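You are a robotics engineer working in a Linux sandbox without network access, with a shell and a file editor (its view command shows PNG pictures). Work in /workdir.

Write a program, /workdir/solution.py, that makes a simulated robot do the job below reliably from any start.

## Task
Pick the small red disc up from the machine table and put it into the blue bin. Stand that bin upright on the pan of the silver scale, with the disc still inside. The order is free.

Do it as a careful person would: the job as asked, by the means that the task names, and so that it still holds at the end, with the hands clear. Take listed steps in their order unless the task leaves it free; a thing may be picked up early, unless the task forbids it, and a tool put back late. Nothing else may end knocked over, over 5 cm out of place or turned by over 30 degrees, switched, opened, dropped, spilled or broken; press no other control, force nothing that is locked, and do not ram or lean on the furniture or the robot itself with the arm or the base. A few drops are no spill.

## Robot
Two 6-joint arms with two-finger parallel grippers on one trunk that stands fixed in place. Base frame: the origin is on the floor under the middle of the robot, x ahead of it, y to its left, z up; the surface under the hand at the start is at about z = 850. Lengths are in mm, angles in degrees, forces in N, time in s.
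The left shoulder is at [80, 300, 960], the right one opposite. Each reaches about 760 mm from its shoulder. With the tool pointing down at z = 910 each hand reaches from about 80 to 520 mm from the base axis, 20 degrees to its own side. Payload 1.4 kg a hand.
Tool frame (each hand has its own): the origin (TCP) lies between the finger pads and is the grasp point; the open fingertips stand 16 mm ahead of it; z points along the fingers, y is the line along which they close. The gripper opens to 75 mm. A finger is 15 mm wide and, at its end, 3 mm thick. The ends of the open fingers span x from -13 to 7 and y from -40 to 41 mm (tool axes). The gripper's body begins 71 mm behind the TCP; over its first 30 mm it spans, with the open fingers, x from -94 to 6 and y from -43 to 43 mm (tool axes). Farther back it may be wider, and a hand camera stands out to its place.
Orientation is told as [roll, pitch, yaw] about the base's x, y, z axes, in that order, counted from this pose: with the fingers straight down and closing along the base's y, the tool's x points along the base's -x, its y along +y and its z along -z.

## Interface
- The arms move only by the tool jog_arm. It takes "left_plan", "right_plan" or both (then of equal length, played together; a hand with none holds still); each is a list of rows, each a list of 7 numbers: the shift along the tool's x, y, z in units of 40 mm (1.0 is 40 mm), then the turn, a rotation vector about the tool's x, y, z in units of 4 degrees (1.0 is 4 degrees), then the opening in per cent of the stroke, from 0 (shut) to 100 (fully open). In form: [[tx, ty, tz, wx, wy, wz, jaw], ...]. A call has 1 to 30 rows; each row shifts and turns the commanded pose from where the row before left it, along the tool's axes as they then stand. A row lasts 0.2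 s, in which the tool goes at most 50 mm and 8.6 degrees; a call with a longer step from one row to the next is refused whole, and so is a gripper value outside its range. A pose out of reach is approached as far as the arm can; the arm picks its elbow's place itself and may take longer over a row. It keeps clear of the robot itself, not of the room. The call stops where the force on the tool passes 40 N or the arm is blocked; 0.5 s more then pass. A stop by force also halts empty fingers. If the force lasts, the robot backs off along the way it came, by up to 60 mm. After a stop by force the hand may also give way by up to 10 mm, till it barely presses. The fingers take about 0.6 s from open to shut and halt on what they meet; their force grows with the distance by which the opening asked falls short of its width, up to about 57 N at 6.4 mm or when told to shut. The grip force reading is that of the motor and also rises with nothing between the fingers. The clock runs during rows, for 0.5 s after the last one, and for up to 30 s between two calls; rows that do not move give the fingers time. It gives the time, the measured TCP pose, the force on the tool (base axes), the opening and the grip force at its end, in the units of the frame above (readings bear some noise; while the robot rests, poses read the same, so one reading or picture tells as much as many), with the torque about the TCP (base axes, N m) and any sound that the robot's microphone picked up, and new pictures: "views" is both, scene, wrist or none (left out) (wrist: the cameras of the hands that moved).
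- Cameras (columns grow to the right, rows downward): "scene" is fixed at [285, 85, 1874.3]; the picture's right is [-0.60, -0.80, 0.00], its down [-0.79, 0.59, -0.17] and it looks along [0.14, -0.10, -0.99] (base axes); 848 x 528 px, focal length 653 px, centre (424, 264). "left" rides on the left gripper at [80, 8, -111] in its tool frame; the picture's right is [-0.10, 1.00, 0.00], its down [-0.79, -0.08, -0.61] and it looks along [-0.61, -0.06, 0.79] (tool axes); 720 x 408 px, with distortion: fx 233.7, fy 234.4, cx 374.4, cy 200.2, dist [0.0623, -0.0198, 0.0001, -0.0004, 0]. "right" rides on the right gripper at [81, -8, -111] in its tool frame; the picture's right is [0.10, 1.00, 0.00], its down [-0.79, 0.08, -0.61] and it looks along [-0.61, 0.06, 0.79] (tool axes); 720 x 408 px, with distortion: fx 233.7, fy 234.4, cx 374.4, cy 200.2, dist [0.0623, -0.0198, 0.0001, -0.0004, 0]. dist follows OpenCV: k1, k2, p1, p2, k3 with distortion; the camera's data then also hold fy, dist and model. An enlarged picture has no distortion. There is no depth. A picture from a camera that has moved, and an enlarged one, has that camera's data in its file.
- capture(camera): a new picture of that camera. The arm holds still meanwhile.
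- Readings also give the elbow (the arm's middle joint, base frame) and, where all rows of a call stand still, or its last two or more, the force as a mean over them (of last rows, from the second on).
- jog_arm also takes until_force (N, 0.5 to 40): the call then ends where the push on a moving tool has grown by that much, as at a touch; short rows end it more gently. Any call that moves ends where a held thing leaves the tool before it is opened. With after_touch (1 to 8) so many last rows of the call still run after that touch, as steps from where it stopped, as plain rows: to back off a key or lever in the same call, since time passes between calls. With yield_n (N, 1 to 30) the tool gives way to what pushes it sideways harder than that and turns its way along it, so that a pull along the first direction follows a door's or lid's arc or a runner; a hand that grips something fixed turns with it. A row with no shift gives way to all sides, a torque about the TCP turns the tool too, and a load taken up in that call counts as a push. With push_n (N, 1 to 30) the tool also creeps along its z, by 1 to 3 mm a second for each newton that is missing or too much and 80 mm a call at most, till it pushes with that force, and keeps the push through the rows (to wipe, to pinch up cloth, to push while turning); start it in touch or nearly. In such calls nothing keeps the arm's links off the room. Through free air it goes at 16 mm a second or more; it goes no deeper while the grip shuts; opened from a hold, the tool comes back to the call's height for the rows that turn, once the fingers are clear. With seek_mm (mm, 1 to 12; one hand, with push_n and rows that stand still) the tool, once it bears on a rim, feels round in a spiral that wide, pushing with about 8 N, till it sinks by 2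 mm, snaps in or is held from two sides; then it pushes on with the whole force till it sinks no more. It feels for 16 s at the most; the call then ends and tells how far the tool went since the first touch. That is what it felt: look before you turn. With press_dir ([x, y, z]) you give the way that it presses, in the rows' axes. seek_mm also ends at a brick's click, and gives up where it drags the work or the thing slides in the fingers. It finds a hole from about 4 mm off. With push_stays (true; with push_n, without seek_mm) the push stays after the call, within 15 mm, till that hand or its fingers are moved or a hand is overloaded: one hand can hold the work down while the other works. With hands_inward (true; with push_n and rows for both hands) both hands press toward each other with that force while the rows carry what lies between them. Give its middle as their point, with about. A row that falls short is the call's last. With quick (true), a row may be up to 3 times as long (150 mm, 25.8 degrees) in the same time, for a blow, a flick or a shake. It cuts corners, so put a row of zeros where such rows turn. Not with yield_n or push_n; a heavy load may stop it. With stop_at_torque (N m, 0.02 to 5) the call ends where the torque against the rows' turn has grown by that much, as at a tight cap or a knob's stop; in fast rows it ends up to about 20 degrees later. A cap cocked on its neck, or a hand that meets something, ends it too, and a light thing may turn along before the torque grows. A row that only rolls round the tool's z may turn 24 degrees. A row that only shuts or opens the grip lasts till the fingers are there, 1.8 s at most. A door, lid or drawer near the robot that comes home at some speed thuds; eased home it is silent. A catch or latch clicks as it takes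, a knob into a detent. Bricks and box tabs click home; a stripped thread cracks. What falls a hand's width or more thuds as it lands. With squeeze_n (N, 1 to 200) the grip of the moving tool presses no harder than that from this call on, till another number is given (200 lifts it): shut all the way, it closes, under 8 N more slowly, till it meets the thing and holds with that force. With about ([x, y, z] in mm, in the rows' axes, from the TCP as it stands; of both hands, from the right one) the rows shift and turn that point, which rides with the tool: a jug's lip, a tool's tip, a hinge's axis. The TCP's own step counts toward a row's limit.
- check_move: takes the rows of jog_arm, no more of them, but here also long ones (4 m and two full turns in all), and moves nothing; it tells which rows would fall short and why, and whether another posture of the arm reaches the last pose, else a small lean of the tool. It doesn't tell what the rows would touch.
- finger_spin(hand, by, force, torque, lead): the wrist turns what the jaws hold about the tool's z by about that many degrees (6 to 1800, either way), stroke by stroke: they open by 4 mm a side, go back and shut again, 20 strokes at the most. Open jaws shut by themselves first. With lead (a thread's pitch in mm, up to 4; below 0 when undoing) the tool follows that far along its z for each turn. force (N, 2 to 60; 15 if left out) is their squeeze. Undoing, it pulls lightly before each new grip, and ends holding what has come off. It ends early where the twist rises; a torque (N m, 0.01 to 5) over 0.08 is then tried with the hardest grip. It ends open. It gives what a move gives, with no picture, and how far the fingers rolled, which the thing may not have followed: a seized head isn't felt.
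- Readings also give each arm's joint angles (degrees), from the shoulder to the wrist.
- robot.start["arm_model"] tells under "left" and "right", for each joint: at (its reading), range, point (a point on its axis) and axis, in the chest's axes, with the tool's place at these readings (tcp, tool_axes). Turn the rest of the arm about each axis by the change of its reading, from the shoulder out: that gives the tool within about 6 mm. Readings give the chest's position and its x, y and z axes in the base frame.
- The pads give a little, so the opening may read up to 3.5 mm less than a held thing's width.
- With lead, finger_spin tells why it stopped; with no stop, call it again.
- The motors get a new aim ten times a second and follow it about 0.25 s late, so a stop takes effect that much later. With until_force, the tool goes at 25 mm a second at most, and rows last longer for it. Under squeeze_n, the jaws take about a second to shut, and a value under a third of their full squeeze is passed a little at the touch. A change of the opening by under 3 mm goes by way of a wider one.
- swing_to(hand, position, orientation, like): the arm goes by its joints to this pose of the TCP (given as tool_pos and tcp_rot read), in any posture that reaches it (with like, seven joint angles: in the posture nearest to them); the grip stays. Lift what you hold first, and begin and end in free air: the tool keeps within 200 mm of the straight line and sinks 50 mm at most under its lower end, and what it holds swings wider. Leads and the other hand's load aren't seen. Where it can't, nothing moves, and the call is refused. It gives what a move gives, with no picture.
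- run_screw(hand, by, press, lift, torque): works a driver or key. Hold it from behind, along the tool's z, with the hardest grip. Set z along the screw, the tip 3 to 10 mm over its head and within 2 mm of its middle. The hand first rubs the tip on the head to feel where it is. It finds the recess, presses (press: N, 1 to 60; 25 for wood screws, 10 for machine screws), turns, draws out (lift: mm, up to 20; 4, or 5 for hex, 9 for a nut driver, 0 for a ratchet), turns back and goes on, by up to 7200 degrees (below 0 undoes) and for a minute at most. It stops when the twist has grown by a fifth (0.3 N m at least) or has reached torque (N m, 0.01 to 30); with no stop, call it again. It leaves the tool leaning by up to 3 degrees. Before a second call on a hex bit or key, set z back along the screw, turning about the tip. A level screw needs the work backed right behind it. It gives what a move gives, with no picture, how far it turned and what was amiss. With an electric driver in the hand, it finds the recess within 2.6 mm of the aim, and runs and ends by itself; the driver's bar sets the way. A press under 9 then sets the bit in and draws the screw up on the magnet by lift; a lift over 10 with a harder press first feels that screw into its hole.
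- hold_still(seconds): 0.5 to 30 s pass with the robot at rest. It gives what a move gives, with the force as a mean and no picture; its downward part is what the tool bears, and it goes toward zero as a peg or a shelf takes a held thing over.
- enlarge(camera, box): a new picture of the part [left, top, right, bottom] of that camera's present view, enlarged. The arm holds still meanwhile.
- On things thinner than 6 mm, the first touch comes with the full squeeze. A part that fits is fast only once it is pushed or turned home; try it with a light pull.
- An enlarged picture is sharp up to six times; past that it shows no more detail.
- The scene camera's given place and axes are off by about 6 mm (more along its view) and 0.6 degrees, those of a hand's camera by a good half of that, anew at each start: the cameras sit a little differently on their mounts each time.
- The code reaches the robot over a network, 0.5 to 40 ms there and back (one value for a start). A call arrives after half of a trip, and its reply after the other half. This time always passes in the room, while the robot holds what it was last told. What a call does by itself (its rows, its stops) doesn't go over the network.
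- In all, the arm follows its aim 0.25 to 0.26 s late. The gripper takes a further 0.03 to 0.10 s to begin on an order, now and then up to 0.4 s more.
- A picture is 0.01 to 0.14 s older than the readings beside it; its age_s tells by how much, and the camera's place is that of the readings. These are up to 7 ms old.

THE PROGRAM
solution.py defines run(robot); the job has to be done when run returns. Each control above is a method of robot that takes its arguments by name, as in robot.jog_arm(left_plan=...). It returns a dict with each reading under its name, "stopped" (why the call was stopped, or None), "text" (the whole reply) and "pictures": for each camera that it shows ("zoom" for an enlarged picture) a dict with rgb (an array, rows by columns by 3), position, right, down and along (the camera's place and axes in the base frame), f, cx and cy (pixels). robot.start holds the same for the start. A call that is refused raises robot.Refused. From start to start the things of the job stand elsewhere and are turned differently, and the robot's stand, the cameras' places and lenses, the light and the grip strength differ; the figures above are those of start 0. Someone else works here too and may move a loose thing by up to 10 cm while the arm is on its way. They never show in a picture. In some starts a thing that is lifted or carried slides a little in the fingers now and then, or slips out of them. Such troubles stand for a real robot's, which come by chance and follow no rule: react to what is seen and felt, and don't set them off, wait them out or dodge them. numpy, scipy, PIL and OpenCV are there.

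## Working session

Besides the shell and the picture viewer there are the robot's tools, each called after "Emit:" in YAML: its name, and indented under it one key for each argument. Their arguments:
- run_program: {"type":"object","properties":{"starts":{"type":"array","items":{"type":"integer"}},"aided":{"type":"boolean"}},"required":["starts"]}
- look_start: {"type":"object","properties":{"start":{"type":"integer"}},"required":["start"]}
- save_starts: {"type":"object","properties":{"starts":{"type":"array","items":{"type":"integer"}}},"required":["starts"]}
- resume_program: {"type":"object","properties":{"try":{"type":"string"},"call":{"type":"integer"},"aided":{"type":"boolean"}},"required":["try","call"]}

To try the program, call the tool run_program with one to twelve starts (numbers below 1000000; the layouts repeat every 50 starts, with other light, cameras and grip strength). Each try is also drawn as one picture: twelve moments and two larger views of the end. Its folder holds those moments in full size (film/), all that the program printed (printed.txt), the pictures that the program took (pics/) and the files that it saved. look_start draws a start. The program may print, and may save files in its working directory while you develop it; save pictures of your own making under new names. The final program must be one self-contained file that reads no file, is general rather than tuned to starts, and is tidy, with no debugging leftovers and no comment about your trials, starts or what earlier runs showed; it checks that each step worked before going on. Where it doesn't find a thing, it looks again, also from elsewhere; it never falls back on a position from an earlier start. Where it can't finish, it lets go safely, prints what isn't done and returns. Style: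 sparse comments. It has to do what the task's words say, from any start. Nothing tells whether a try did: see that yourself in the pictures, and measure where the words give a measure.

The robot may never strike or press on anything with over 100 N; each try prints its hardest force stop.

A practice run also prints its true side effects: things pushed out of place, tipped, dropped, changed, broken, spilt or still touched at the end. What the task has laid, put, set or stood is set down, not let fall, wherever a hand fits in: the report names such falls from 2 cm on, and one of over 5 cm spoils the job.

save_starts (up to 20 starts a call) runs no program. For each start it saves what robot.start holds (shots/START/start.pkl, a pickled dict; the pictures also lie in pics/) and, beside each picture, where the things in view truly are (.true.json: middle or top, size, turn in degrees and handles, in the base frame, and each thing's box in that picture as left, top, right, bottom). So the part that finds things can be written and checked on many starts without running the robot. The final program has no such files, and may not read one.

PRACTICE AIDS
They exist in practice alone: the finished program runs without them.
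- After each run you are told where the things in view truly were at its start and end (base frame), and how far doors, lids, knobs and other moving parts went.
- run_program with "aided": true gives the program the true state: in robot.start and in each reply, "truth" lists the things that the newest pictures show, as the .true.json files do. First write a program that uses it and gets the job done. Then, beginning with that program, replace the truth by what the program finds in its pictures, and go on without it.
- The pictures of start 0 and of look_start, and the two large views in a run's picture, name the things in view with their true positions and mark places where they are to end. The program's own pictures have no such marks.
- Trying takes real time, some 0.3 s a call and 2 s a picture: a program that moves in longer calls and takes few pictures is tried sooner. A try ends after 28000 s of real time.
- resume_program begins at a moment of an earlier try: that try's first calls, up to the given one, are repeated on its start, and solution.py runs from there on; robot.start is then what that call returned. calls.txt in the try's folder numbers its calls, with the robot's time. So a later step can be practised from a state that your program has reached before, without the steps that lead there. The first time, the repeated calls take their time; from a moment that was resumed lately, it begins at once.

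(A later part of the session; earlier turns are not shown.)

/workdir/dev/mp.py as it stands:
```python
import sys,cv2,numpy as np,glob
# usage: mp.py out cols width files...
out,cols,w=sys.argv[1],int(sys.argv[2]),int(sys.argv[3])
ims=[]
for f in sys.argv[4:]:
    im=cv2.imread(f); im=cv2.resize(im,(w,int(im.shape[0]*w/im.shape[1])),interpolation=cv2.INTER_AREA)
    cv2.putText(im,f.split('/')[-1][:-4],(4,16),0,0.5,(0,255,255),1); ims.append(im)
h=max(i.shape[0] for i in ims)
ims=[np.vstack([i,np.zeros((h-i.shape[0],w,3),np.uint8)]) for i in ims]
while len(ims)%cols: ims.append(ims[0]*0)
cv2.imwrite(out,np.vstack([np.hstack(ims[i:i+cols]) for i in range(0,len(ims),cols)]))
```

Emit:
run_program:
  starts: [11,17]
  aided: true

```text
start 11: the program crashed; ended at 130 s after 104 calls; force stops 0; side effects: none; picture: runs/008_start11/film.png
truly, at the start (base frame, mm): red disc middle [395.0, 180.0, 852.0], turned -117.0 degrees; blue bin middle [462.0, 34.0, 889.0], turned 97.0 degrees; parts scale pan top [554.0, -160.0, 868.0], turned -90.0 degrees; parts scale tare button middle [450.0, -215.0, 869.0], slid to -0.0 (shut 0.0, open 2.0); black disc middle [496.0, 320.0, 852.0], turned -90.0 degrees; parts scale middle [536.0, -160.0, 859.0], turned -90.0 degrees; first cupboard door middle [309.0, 281.0, 470.0], turned to 0.0 degrees (shut 0.0, open 110.0)
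truly, at the end (base frame, mm): red disc middle [351.0, 205.0, 852.0], turned -119.0 degrees; blue bin middle [462.0, 34.0, 889.0], turned 97.0 degrees; parts scale pan top [554.0, -160.0, 868.0], turned -90.0 degrees; parts scale tare button middle [450.0, -215.0, 869.0], slid to -0.0 (shut 0.0, open 2.0); black disc middle [496.0, 320.0, 852.0], turned -90.0 degrees; parts scale middle [536.0, -160.0, 859.0], turned -90.0 degrees; first cupboard door middle [309.0, 281.0, 470.0], turned to 0.0 degrees (shut 0.0, open 110.0)
truly, parts that move: parts scale tare button slides from 0 (shut) to 2 (open) mm: -0 at the start, -0 to -0 on the way, -0 at the end; first cupboard door turns from 0 (shut) to 110 (open) degrees: 0 at the start, 0 to 0 on the way, 0 at the end
lens left [ 3.3 -0.6 -0.5]
   left t 2.9 10 cmd [363.8 185.5 947.3 -10.0  20.0   0.0] err [ 0.3 -0.9  0.7  0.0 -0.3 -0.3] F [ 4.4 -0.6  2.2] op 68.0 0.1  
disc [395.2 176.8 844.0] [-1.4  0.3  0.0] 0.96 98
12 0 200 touch beyond -4.0 z 1.8 1.6 op 67.6 0.1
    lifted beyond -2.9 z 1.3 1.7 op 37.9 51.1 
    8 s    beyond -3.3 z 1.5 1.8 op 37.9 51.2
12 4 200 touch beyond 1.2 z 1.2 1.7 op 67.9 0.1
    lifted beyond 1.7 z 1.0 1.2 op 38.8 50.9 
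    8 s    beyond 1.8 z 0.9 1.1 op 38.8 51.1
12 8 200 touch beyond 5.3 z 1.5 2.1 op 67.6 0.1
    lifted beyond 5.4 z 0.3 1.0 op 38.7 50.7 
    8 s    beyond 5.4 z 0.4 1.0 op 38.7 51.4
12 12 200 touch beyond 10.5 z 2.9 2.9 op 67.7 0.1
    lifted beyond 8.6 z 0.7 0.5 op 38.9 50.8 
    8 s    beyond 8.7 z 0.8 0.6 op 38.9 51.3
12 16 200 touch beyond 14.6 z 3.6 3.1 op 67.4 0.1
    lifted beyond 13.2 z 0.5 0.6 op 38.5 50.4 
    8 s    beyond 13.2 z 0.5 0.6 op 38.5 50.6
Traceback (most recent call last):
  File "solution.py", line 837, in run
    h.trim(d@g,1.0,(1,1,0))
    ~~~~~~^^^^^^^^^^^^^^^^^
  File "solution.py", line 723, in trim
    self.move(shifted(self.command, 0.9 * miss), speed=60)
    ~~~~~~~~~^^^^^^^^^^^^^^^^^^^^^^^^^^^^^^^^^^^^^^^^^^^^^
  File "solution.py", line 711, in move
    raise Retry(f"the {self.name} hand was stopped: {stopped}")
<run_path>.Retry: the left hand was stopped: the arm fell short

start 17: the program crashed; ended at 75 s after 60 calls; force stops 0; side effects: disc red on the floor; picture: runs/008_start17/film.png
truly, at the start (base frame, mm): red disc middle [461.0, 250.0, 852.0], turned 144.0 degrees; blue bin middle [539.0, 82.0, 889.0], turned -74.0 degrees; parts scale pan top [566.0, -160.0, 868.0], turned -90.0 degrees; parts scale tare button middle [462.0, -215.0, 869.0], slid to -0.0 (shut 0.0, open 2.0); black disc middle [508.0, 320.0, 852.0], turned -90.0 degrees; parts scale middle [548.0, -160.0, 859.0], turned -90.0 degrees; first cupboard door middle [459.0, 281.0, 470.0], turned to 0.0 degrees (shut 0.0, open 110.0)
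truly, at the end (base frame, mm): red disc middle [287.0, 247.0, 2.0], turned 22.0 degrees; blue bin middle [539.0, 82.0, 889.0], turned -74.0 degrees; parts scale pan top [566.0, -160.0, 868.0], turned -90.0 degrees; parts scale tare button middle [462.0, -215.0, 869.0], slid to -0.0 (shut 0.0, open 2.0); black disc middle [508.0, 320.0, 852.0], turned -90.0 degrees; parts scale middle [548.0, -160.0, 859.0], turned -90.0 degrees; first cupboard door middle [459.0, 281.0, 470.0], turned to 0.0 degrees (shut 0.0, open 110.0)
truly, parts that move: parts scale tare button slides from 0 (shut) to 2 (open) mm: -0 at the start, -0 to -0 on the way, -0 at the end; first cupboard door turns from 0 (shut) to 110 (open) degrees: 0 at the start, 0 to 0 on the way, 0 at the end
lens left [ 1.6  0.5 -0.5]
   left t 2.6 9 cmd [438.1 254.0 949.4 -10.0  15.0   0.0] err [ 1.8  2.0 -1.3  0.5 -0.4 -0.0] F [3.1 0.4 2.7] op 68.2 0.1  
disc [458.5 250.6 843.0] [0.0 2.1 0.0] 0.97 101
12 0 200 touch beyond -3.3 z 1.3 1.7 op 68.1 0.1
    lifted beyond -3.3 z 0.5 0.9 op 38.1 53.6 
    8 s    beyond -3.3 z 0.5 0.9 op 38.1 54.0
12 4 200 touch beyond 1.3 z 2.8 2.7 op 68.0 0.0
    lifted beyond 3.2 z 1.2 1.2 op 38.9 53.9 
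    8 s    beyond 3.6 z 1.5 1.3 op 38.9 54.3
12 8 200 touch beyond 6.3 z 1.4 2.1 op 67.6 0.0
    lifted beyond 4.7 z -1.2 0.0 op 39.0 54.3 
    8 s    beyond 4.7 z -0.8 0.4 op 39.0 53.6
Traceback (most recent call last):
  File "solution.py", line 831, in run
    h.settle(d@pose(z=12)@g)
             ~^~~~~~~~~~~
ValueError: matmul: Input operand 0 does not have enough dimensions (has 0, gufunc core with signature (n?,k),(k,m?)->(n?,m?) requires 1)
```

View /workdir/runs/008_start17/film.png

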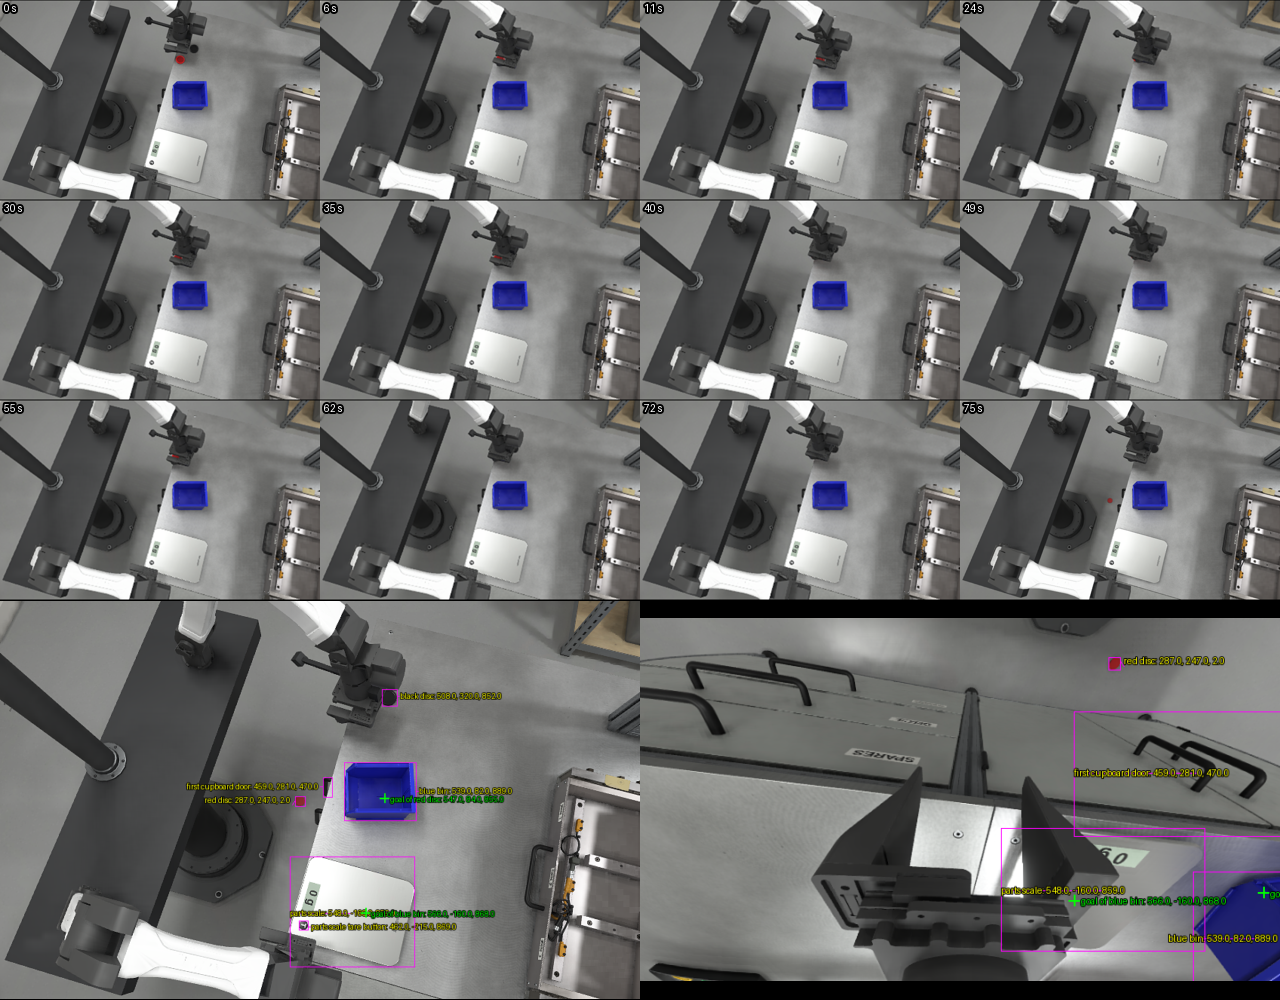

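```bash
cd /workdir; tail -22 runs/008_start17/calls.txt | cut -c1-250; ls runs/008_start17/pics | tail; tail -22 runs/008_start11/calls.txt | cut -c1-250
```

```text
39 50.3 s jog_arm
40 51.6 s jog_arm
41 52.6 s jog_arm
42 52.6 s enlarge
43 53.9 s jog_arm
44 53.9 s enlarge
45 55.4 s jog_arm
46 56.3 s jog_arm
47 57.2 s jog_arm
48 58.2 s jog_arm
49 59.1 s jog_arm
50 60.0 s jog_arm
51 60.1 s enlarge
52 61.6 s jog_arm
53 62.9 s jog_arm
54 62.9 s enlarge
55 71.6 s hold_still
56 71.6 s enlarge
57 72.9 s jog_arm
58 74.2 s jog_arm
59 75.1 s jog_arm
60 75.2 s enlarge
051_zoom.json
051_zoom.png
059_zoom.json
059_zoom.png
063_zoom.json
063_zoom.png
066_zoom.json
066_zoom.png
070_zoom.json
070_zoom.png
83 103.4 s jog_arm
84 104.4 s jog_arm
85 105.3 s jog_arm
86 105.4 s enlarge
87 106.9 s jog_arm
88 108.2 s jog_arm
89 108.3 s enlarge
90 117.0 s hold_still
91 117.0 s enlarge
92 118.4 s jog_arm
93 120.1 s jog_arm
94 121.1 s jog_arm
95 121.1 s enlarge
96 122.5 s jog_arm
97 123.4 s jog_arm
98 123.4 s enlarge
99 125.0 s jog_arm
100 125.9 s jog_arm
101 126.8 s jog_arm
102 127.8 s jog_arm
103 128.8 s jog_arm
104 129.7 s jog_arm
```

```bash
cd /workdir; ls runs/008_start17/pics/*.png | wc -l; python dev/mp.py /tmp/m1.png 5 330 runs/008_start17/pics/*zoom.png; python dev/mp.py /tmp/m2.png 6 280 runs/008_start11/pics/*zoom.png
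```

```text
20
```

View /tmp/m1.png

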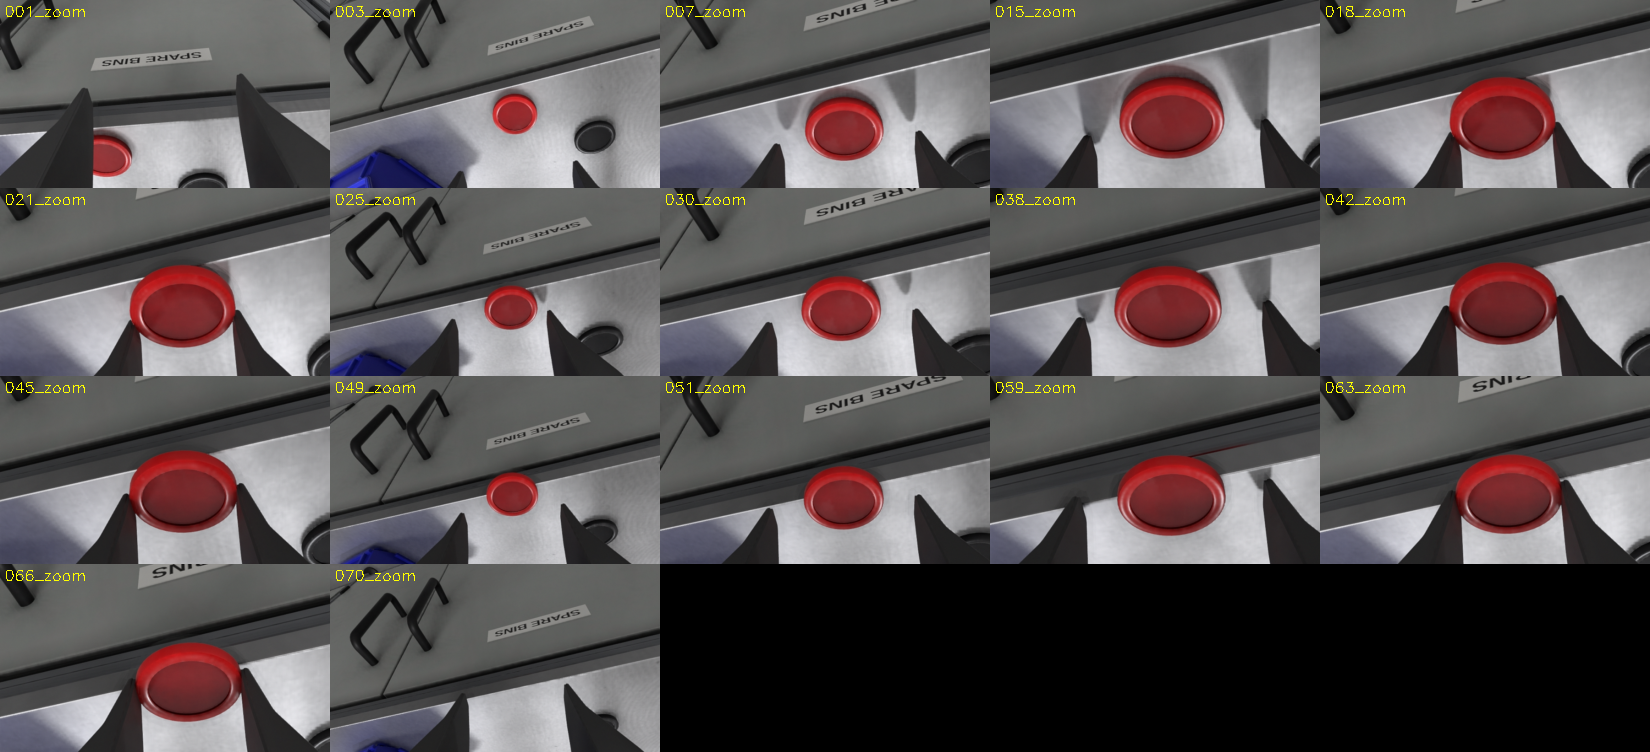

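View /tmp/m2.png

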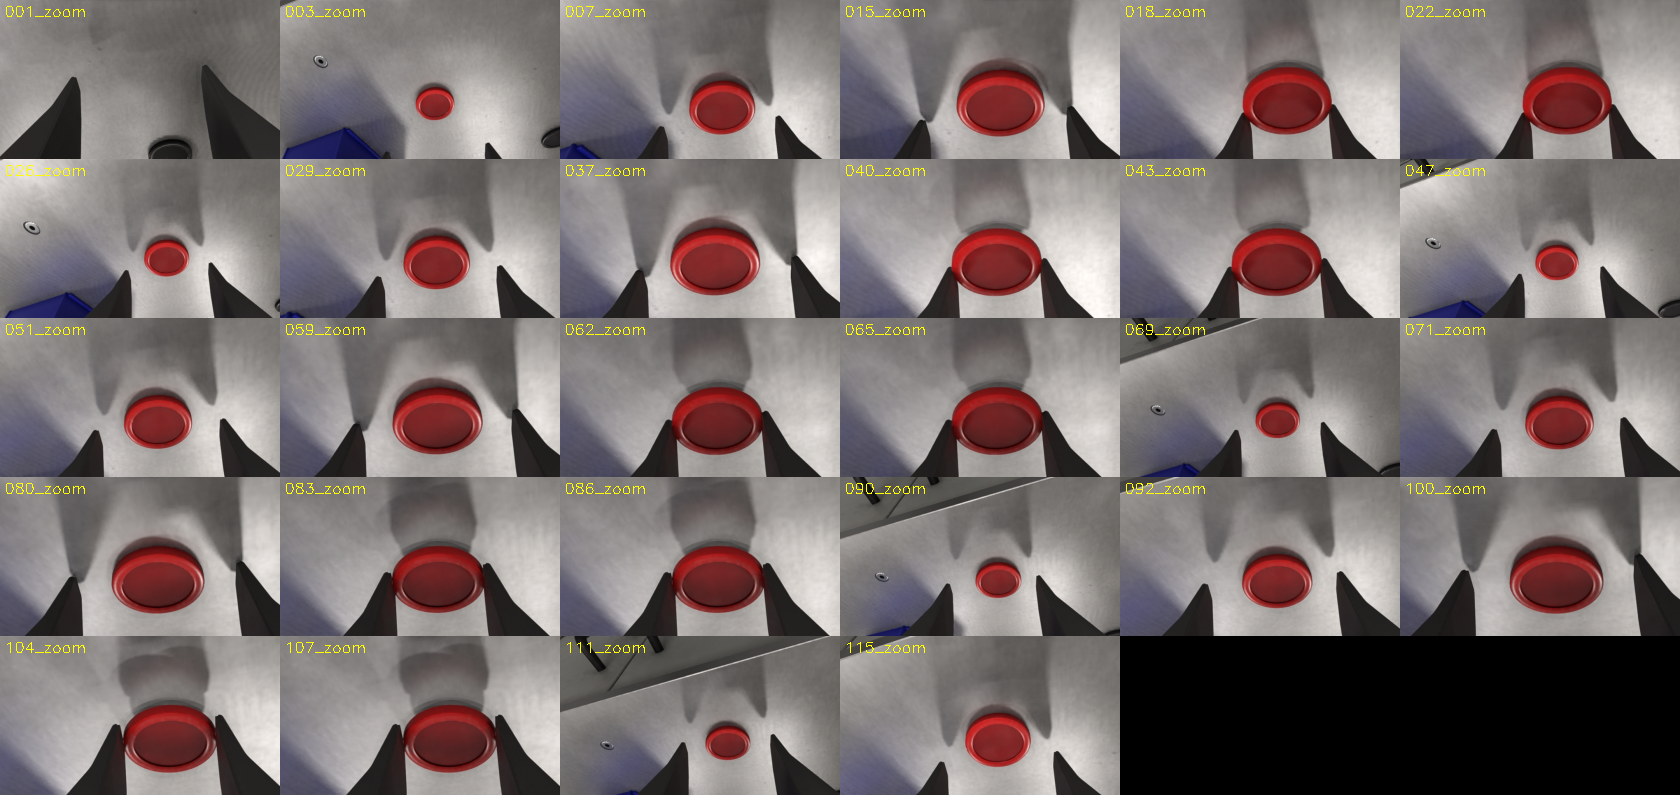

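```bash
cd /workdir; cat dev/t_plan.py; cat dev/t_vis.py; python - <<'E'
import json,numpy as np,glob
for s in range(40):
    t=json.load(open(f'shots/{s}/pics/000_scene.true.json')) if glob.glob(f'shots/{s}/pics/000_scene.true.json') else None
    if t is None: print(glob.glob(f'shots/{s}/pics/*')); break
    things=t if isinstance(t,list) else t.get('things',t)
    d={x['name']:x for x in things}
    if s==13: print(json.dumps(things)[:3000])
    p=np.array(d['parts scale pan']['top'])
    print(s,p,[ (n, np.round(np.array(h['middle'] if isinstance(h,dict) and 'middle' in h else [0,0,0])-p)) for n,x in d.items() for h in x.get('handles',[]) if 'cupboard' not in n])
E
```

```text
import time; t0=time.time()
exec(open('src/a_geom.py').read()+open('src/b_plan.py').read())
import json,sys
print(time.time()-t0,len(WALL_GRIPS),np.isfinite(RELEASE_COSTS).sum())
def ang(T):
    r=Rotation.from_matrix((T@FINGERS_DOWN)[:3,:3]).as_euler('xyz',degrees=True); return f"y{r[2]:.0f} t{-r[1]:.0f} r{r[0]:.0f}"
def layout(s):
    d={x['name']:x for x in json.load(open(f'shots/{s}/pics/000_scene.true.json'))['things']}
    P=lambda n:pose(*d[n]['centre'][:2],850,d[n]['yaw'] if n=='blue bin' else 0)
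    p=d['parts scale pan']
    return Layout(P('blue bin'),pose(*p['top'],p['yaw']+90),P('red disc'),[P('black disc')])
if __name__=='__main__':
  import io,contextlib
  for s in range(40):
    L=layout(s); out=[]; t0=time.time()
    for i in range(5):
        if disc_in_bin(L) and bin_on_pan(L): break
        b=io.StringIO()
        with contextlib.redirect_stdout(b): what,c=plan_next(L)
        if i==0: first=b.getvalue().strip()
        if what is None: out.append('STUCK'); break
        if what=='disc':
            r=plan_release(c.hand,L.bin); out.append(f"disc {c.hand[0]} {ang(c.grip)} -> {ang(L.bin@r.grip)} m{reach(c.hand,L.bin@r.grip):.0f}"); L.disc=L.bin@pose(z=3)
        else:
            inside=disc_in_bin(L)
            out.append(f"bin {c.hand[0]} {ang(L.bin@c.grip)} {np.round(c.grip[:2,3]).astype(int)} d{apart(L.bin,c.goal):.0f} turn{wrap(yaw_of(c.goal)-yaw_of(L.bin)):.0f} {'PAN' if c.goal[2,3]>860 else ''}"); L.bin=c.goal
            if inside: L.disc=L.bin@pose(z=3)
    print(s,f'{time.time()-t0:.1f}s',first,' | '.join(out))
import time
exec(open('src/a_geom.py').read()+open('src/c_vision.py').read())
import json,pickle
np.set_printoptions(suppress=True,precision=1,linewidth=150)
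tips={h:[] for h in HANDS}
for s in range(40):
    st=pickle.load(open(f'shots/{s}/start.pkl','rb')); v=View(st['pictures']['scene'])
    d={x['name']:x for x in json.load(open(f'shots/{s}/pics/000_scene.true.json'))['things']}
    t0=time.time(); g=scale_guesses(v); t1=time.time()-t0
    p=d['parts scale pan']; e=g[0][1]-[*p['top'][:2],p['yaw']+90]; e[2]=wrap(e[2])
    print(s,f'{t1:.1f}s',e,['%.2f'%a for a,b in g[:3]],end=' | ' if s%2==0 else '\n')
    for h in HANDS:
        p=dict(st['pictures'][h]); r=st[h+'_tcp_rot']; T=pose(*st[h+'_tool_pos'],r[2],r[1],r[0])@FINGERS_DOWN
        K=np.array([[p['f'],0,p['cx']-.5],[0,p['fy'],p['cy']-.5],[0,0,1]]); K2=np.array([[700,0,399.5],[0,700,299.5],[0,0,1]])
        m=cv2.initUndistortRectifyMap(K,p['dist'],None,K2,(800,600),cv2.CV_32FC1)
        p.update(rgb=cv2.remap(p['rgb'],*m,cv2.INTER_CUBIC),f=700,cx=400,cy=300)
        t=fingertips(View(p),T,st[h+'_opening'])
        if t is not None: tips[h].append(t[:,1:].ravel())
for h in HANDS: print(h,len(tips[h]),np.mean(tips[h],0),np.std(tips[h],0), np.std(np.array(tips[h])@[1,0,-1,0]),np.std(np.array(tips[h])@[0,1,0,-1]))
0 [ 508. -235.  868.] [('parts scale tare button', array([-508.,  235., -868.])), ('top machine drawer', array([-508.,  235., -868.]))]
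1 [ 590. -160.  868.] [('parts scale tare button', array([-590.,  160., -868.]))]
2 [ 508. -161.  868.] [('parts scale tare button', array([-508.,  161., -868.]))]
3 [ 650. -210.  868.] [('parts scale tare button', array([-650.,  210., -868.]))]
4 [ 508. -262.  868.] [('parts scale tare button', array([-508.,  262., -868.]))]
5 [812. -93. 868.] [('parts scale tare button', array([-812.,   93., -868.]))]
6 [ 508. -349.  868.] []
7 [ 657. -160.  868.] [('parts scale tare button', array([-657.,  160., -868.])), ('top machine drawer', array([-657.,  160., -868.]))]
8 [ 508. -304.  868.] []
9 [ 606. -210.  868.] [('parts scale tare button', array([-606.,  210., -868.]))]
10 [ 608. -154.  868.] [('parts scale tare button', array([-608.,  154., -868.])), ('top machine drawer', array([-608.,  154., -868.]))]
11 [ 554. -160.  868.] [('parts scale tare button', array([-554.,  160., -868.]))]
12 [ 558. -211.  868.] [('parts scale tare button', array([-558.,  211., -868.])), ('top machine drawer', array([-558.,  211., -868.]))]
[{"name": "red disc", "centre": [524.0, 127.0, 852.0], "size": [40.0, 40.0, 5.0], "yaw": 66.0, "tilt": 0, "foot_top_z": [850.0, 855.0], "box": [417, 410, 445, 439]}, {"name": "blue bin", "centre": [642.0, 0.0, 889.0], "size": [105.0, 133.0, 78.0], "yaw": -90.0, "tilt": 0, "foot_top_z": [850.0, 928.0], "box": [251, 319, 374, 428]}, {"name": "parts scale pan", "top": [659.0, -210.0, 868.0], "size": [146.0, 140.0], "yaw": -90.0}, {"name": "parts scale tare button", "centre": [555.0, -265.0, 869.0], "handles": [[555.0, -265.0, 871.0]], "moves": "slides", "axis": [0.0, 0.0, -1.0], "now": -0.0, "shut_open": [0.0, 2.0], "box": [298, 187, 310, 198]}, {"name": "black disc", "centre": [601.0, 270.0, 852.0], "size": [40.0, 40.0, 5.0], "yaw": -90.0, "tilt": 0, "foot_top_z":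 [850.0, 855.0]}, {"name": "parts scale", "centre": [641.0, -210.0, 859.0], "size": [170.0, 220.0, 18.0], "yaw": -90.0, "tilt": 0, "foot_top_z": [850.0, 868.0], "box": [179, 175, 351, 324]}]
13 [ 659. -210.  868.] [('parts scale tare button', array([-659.,  210., -868.]))]
14 [ 508. -169.  868.] [('parts scale tare button', array([-508.,  169., -868.]))]
15 [ 597. -210.  868.] [('parts scale tare button', array([-597.,  210., -868.]))]
16 [ 608. -279.  868.] [('parts scale tare button', array([-608.,  279., -868.]))]
17 [ 566. -160.  868.] [('parts scale tare button', array([-566.,  160., -868.]))]
18 [ 508. -380.  868.] [('parts scale tare button', array([-508.,  380., -868.]))]
19 [ 660. -160.  868.] [('parts scale tare button', array([-660.,  160., -868.])), ('top machine drawer', array([-660.,  160., -868.]))]
20 [ 508. -313.  868.] [('parts scale tare button', array([-508.,  313., -868.]))]
21 [ 488. -210.  868.] [('parts scale tare button', array([-488.,  210., -868.]))]
22 [ 558. -166.  868.] [('parts scale tare button', array([-558.,  166., -868.]))]
23 [ 614. -110.  868.] [('parts scale tare button', array([-614.,  110., -868.]))]
24 [ 558. -154.  868.] [('parts scale tare button', array([-558.,  154., -868.])), ('top machine drawer', array([-558.,  154., -868.])), ('lower machine drawer', array([-558.,  154., -868.]))]
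25 [ 661. -260.  868.] []
26 [ 658. -194.  868.] [('parts scale tare button', array([-658.,  194., -868.]))]
27 [ 466. -210.  868.] [('parts scale tare button', array([-466.,  210., -868.]))]
28 [508. -42. 868.] [('parts scale tare button', array([-508.,   42., -868.]))]
29 [ 515. -160.  868.] [('parts scale tare button', array([-515.,  160., -868.])), ('top machine drawer', array([-515.,  160., -868.]))]
30 [ 558. -119.  868.] [('parts scale tare button', array([-558.,  119., -868.]))]
31 [ 608. -191.  868.] [('parts scale tare button', array([-608.,  191., -868.]))]
32 [ 558. -297.  868.] [('parts scale tare button', array([-558.,  297., -868.]))]
33 [ 672. -160.  868.] [('parts scale tare button', array([-672.,  160., -868.])), ('top machine drawer', array([-672.,  160., -868.]))]
34 [ 508. -309.  868.] [('parts scale tare button', array([-508.,  309., -868.]))]
35 [ 662. -210.  868.] [('parts scale tare button', array([-662.,  210., -868.]))]
36 [ 608. -177.  868.] [('parts scale tare button', array([-608.,  177., -868.])), ('top machine drawer', array([-608.,  177., -868.]))]
37 [ 446. -260.  868.] [('parts scale tare button', array([-446.,  260., -868.]))]
38 [ 558. -401.  868.] [('parts scale tare button', array([-558.,  401., -868.]))]
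39 [ 508. -416.  868.] [('parts scale tare button', array([-508.,  416., -868.]))]
```

```bash
cd /workdir; python - <<'E'
import json,numpy as np,glob
for s in range(40):
    out={}
    for f in glob.glob(f'shots/{s}/pics/*.true.json'):
        things=json.load(open(f))['things']
        for x in things: out[x['name']]=x
    p=np.array(out['parts scale pan']['top'])
    r=[(n,(np.array(x['handles'])-p).round().tolist()) for n,x in out.items() if 'machine' in n and 'handles' in x]
    if r: print(s,p,r)
    names=set(out)
E
python dev/mp.py /tmp/m1.png 3 620 shots/{7,13,19,26,33,35,25,3,5}/pics/000_scene.png
```

```text
0 [ 508. -235.  868.] [('top machine drawer', [[-244.0, -410.0, -124.0]])]
7 [ 657. -160.  868.] [('top machine drawer', [[-343.0, -535.0, -124.0]])]
10 [ 608. -154.  868.] [('top machine drawer', [[-244.0, -391.0, -124.0]])]
12 [ 558. -211.  868.] [('top machine drawer', [[-244.0, -484.0, -124.0]])]
19 [ 660. -160.  868.] [('top machine drawer', [[-396.0, -535.0, -124.0]])]
24 [ 558. -154.  868.] [('top machine drawer', [[-244.0, -341.0, -124.0]]), ('lower machine drawer', [[-244.0, -341.0, -290.0]])]
29 [ 515. -160.  868.] [('top machine drawer', [[-201.0, -535.0, -124.0]])]
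33 [ 672. -160.  868.] [('top machine drawer', [[-358.0, -535.0, -124.0]])]
36 [ 608. -177.  868.] [('top machine drawer', [[-244.0, -368.0, -124.0]])]
```

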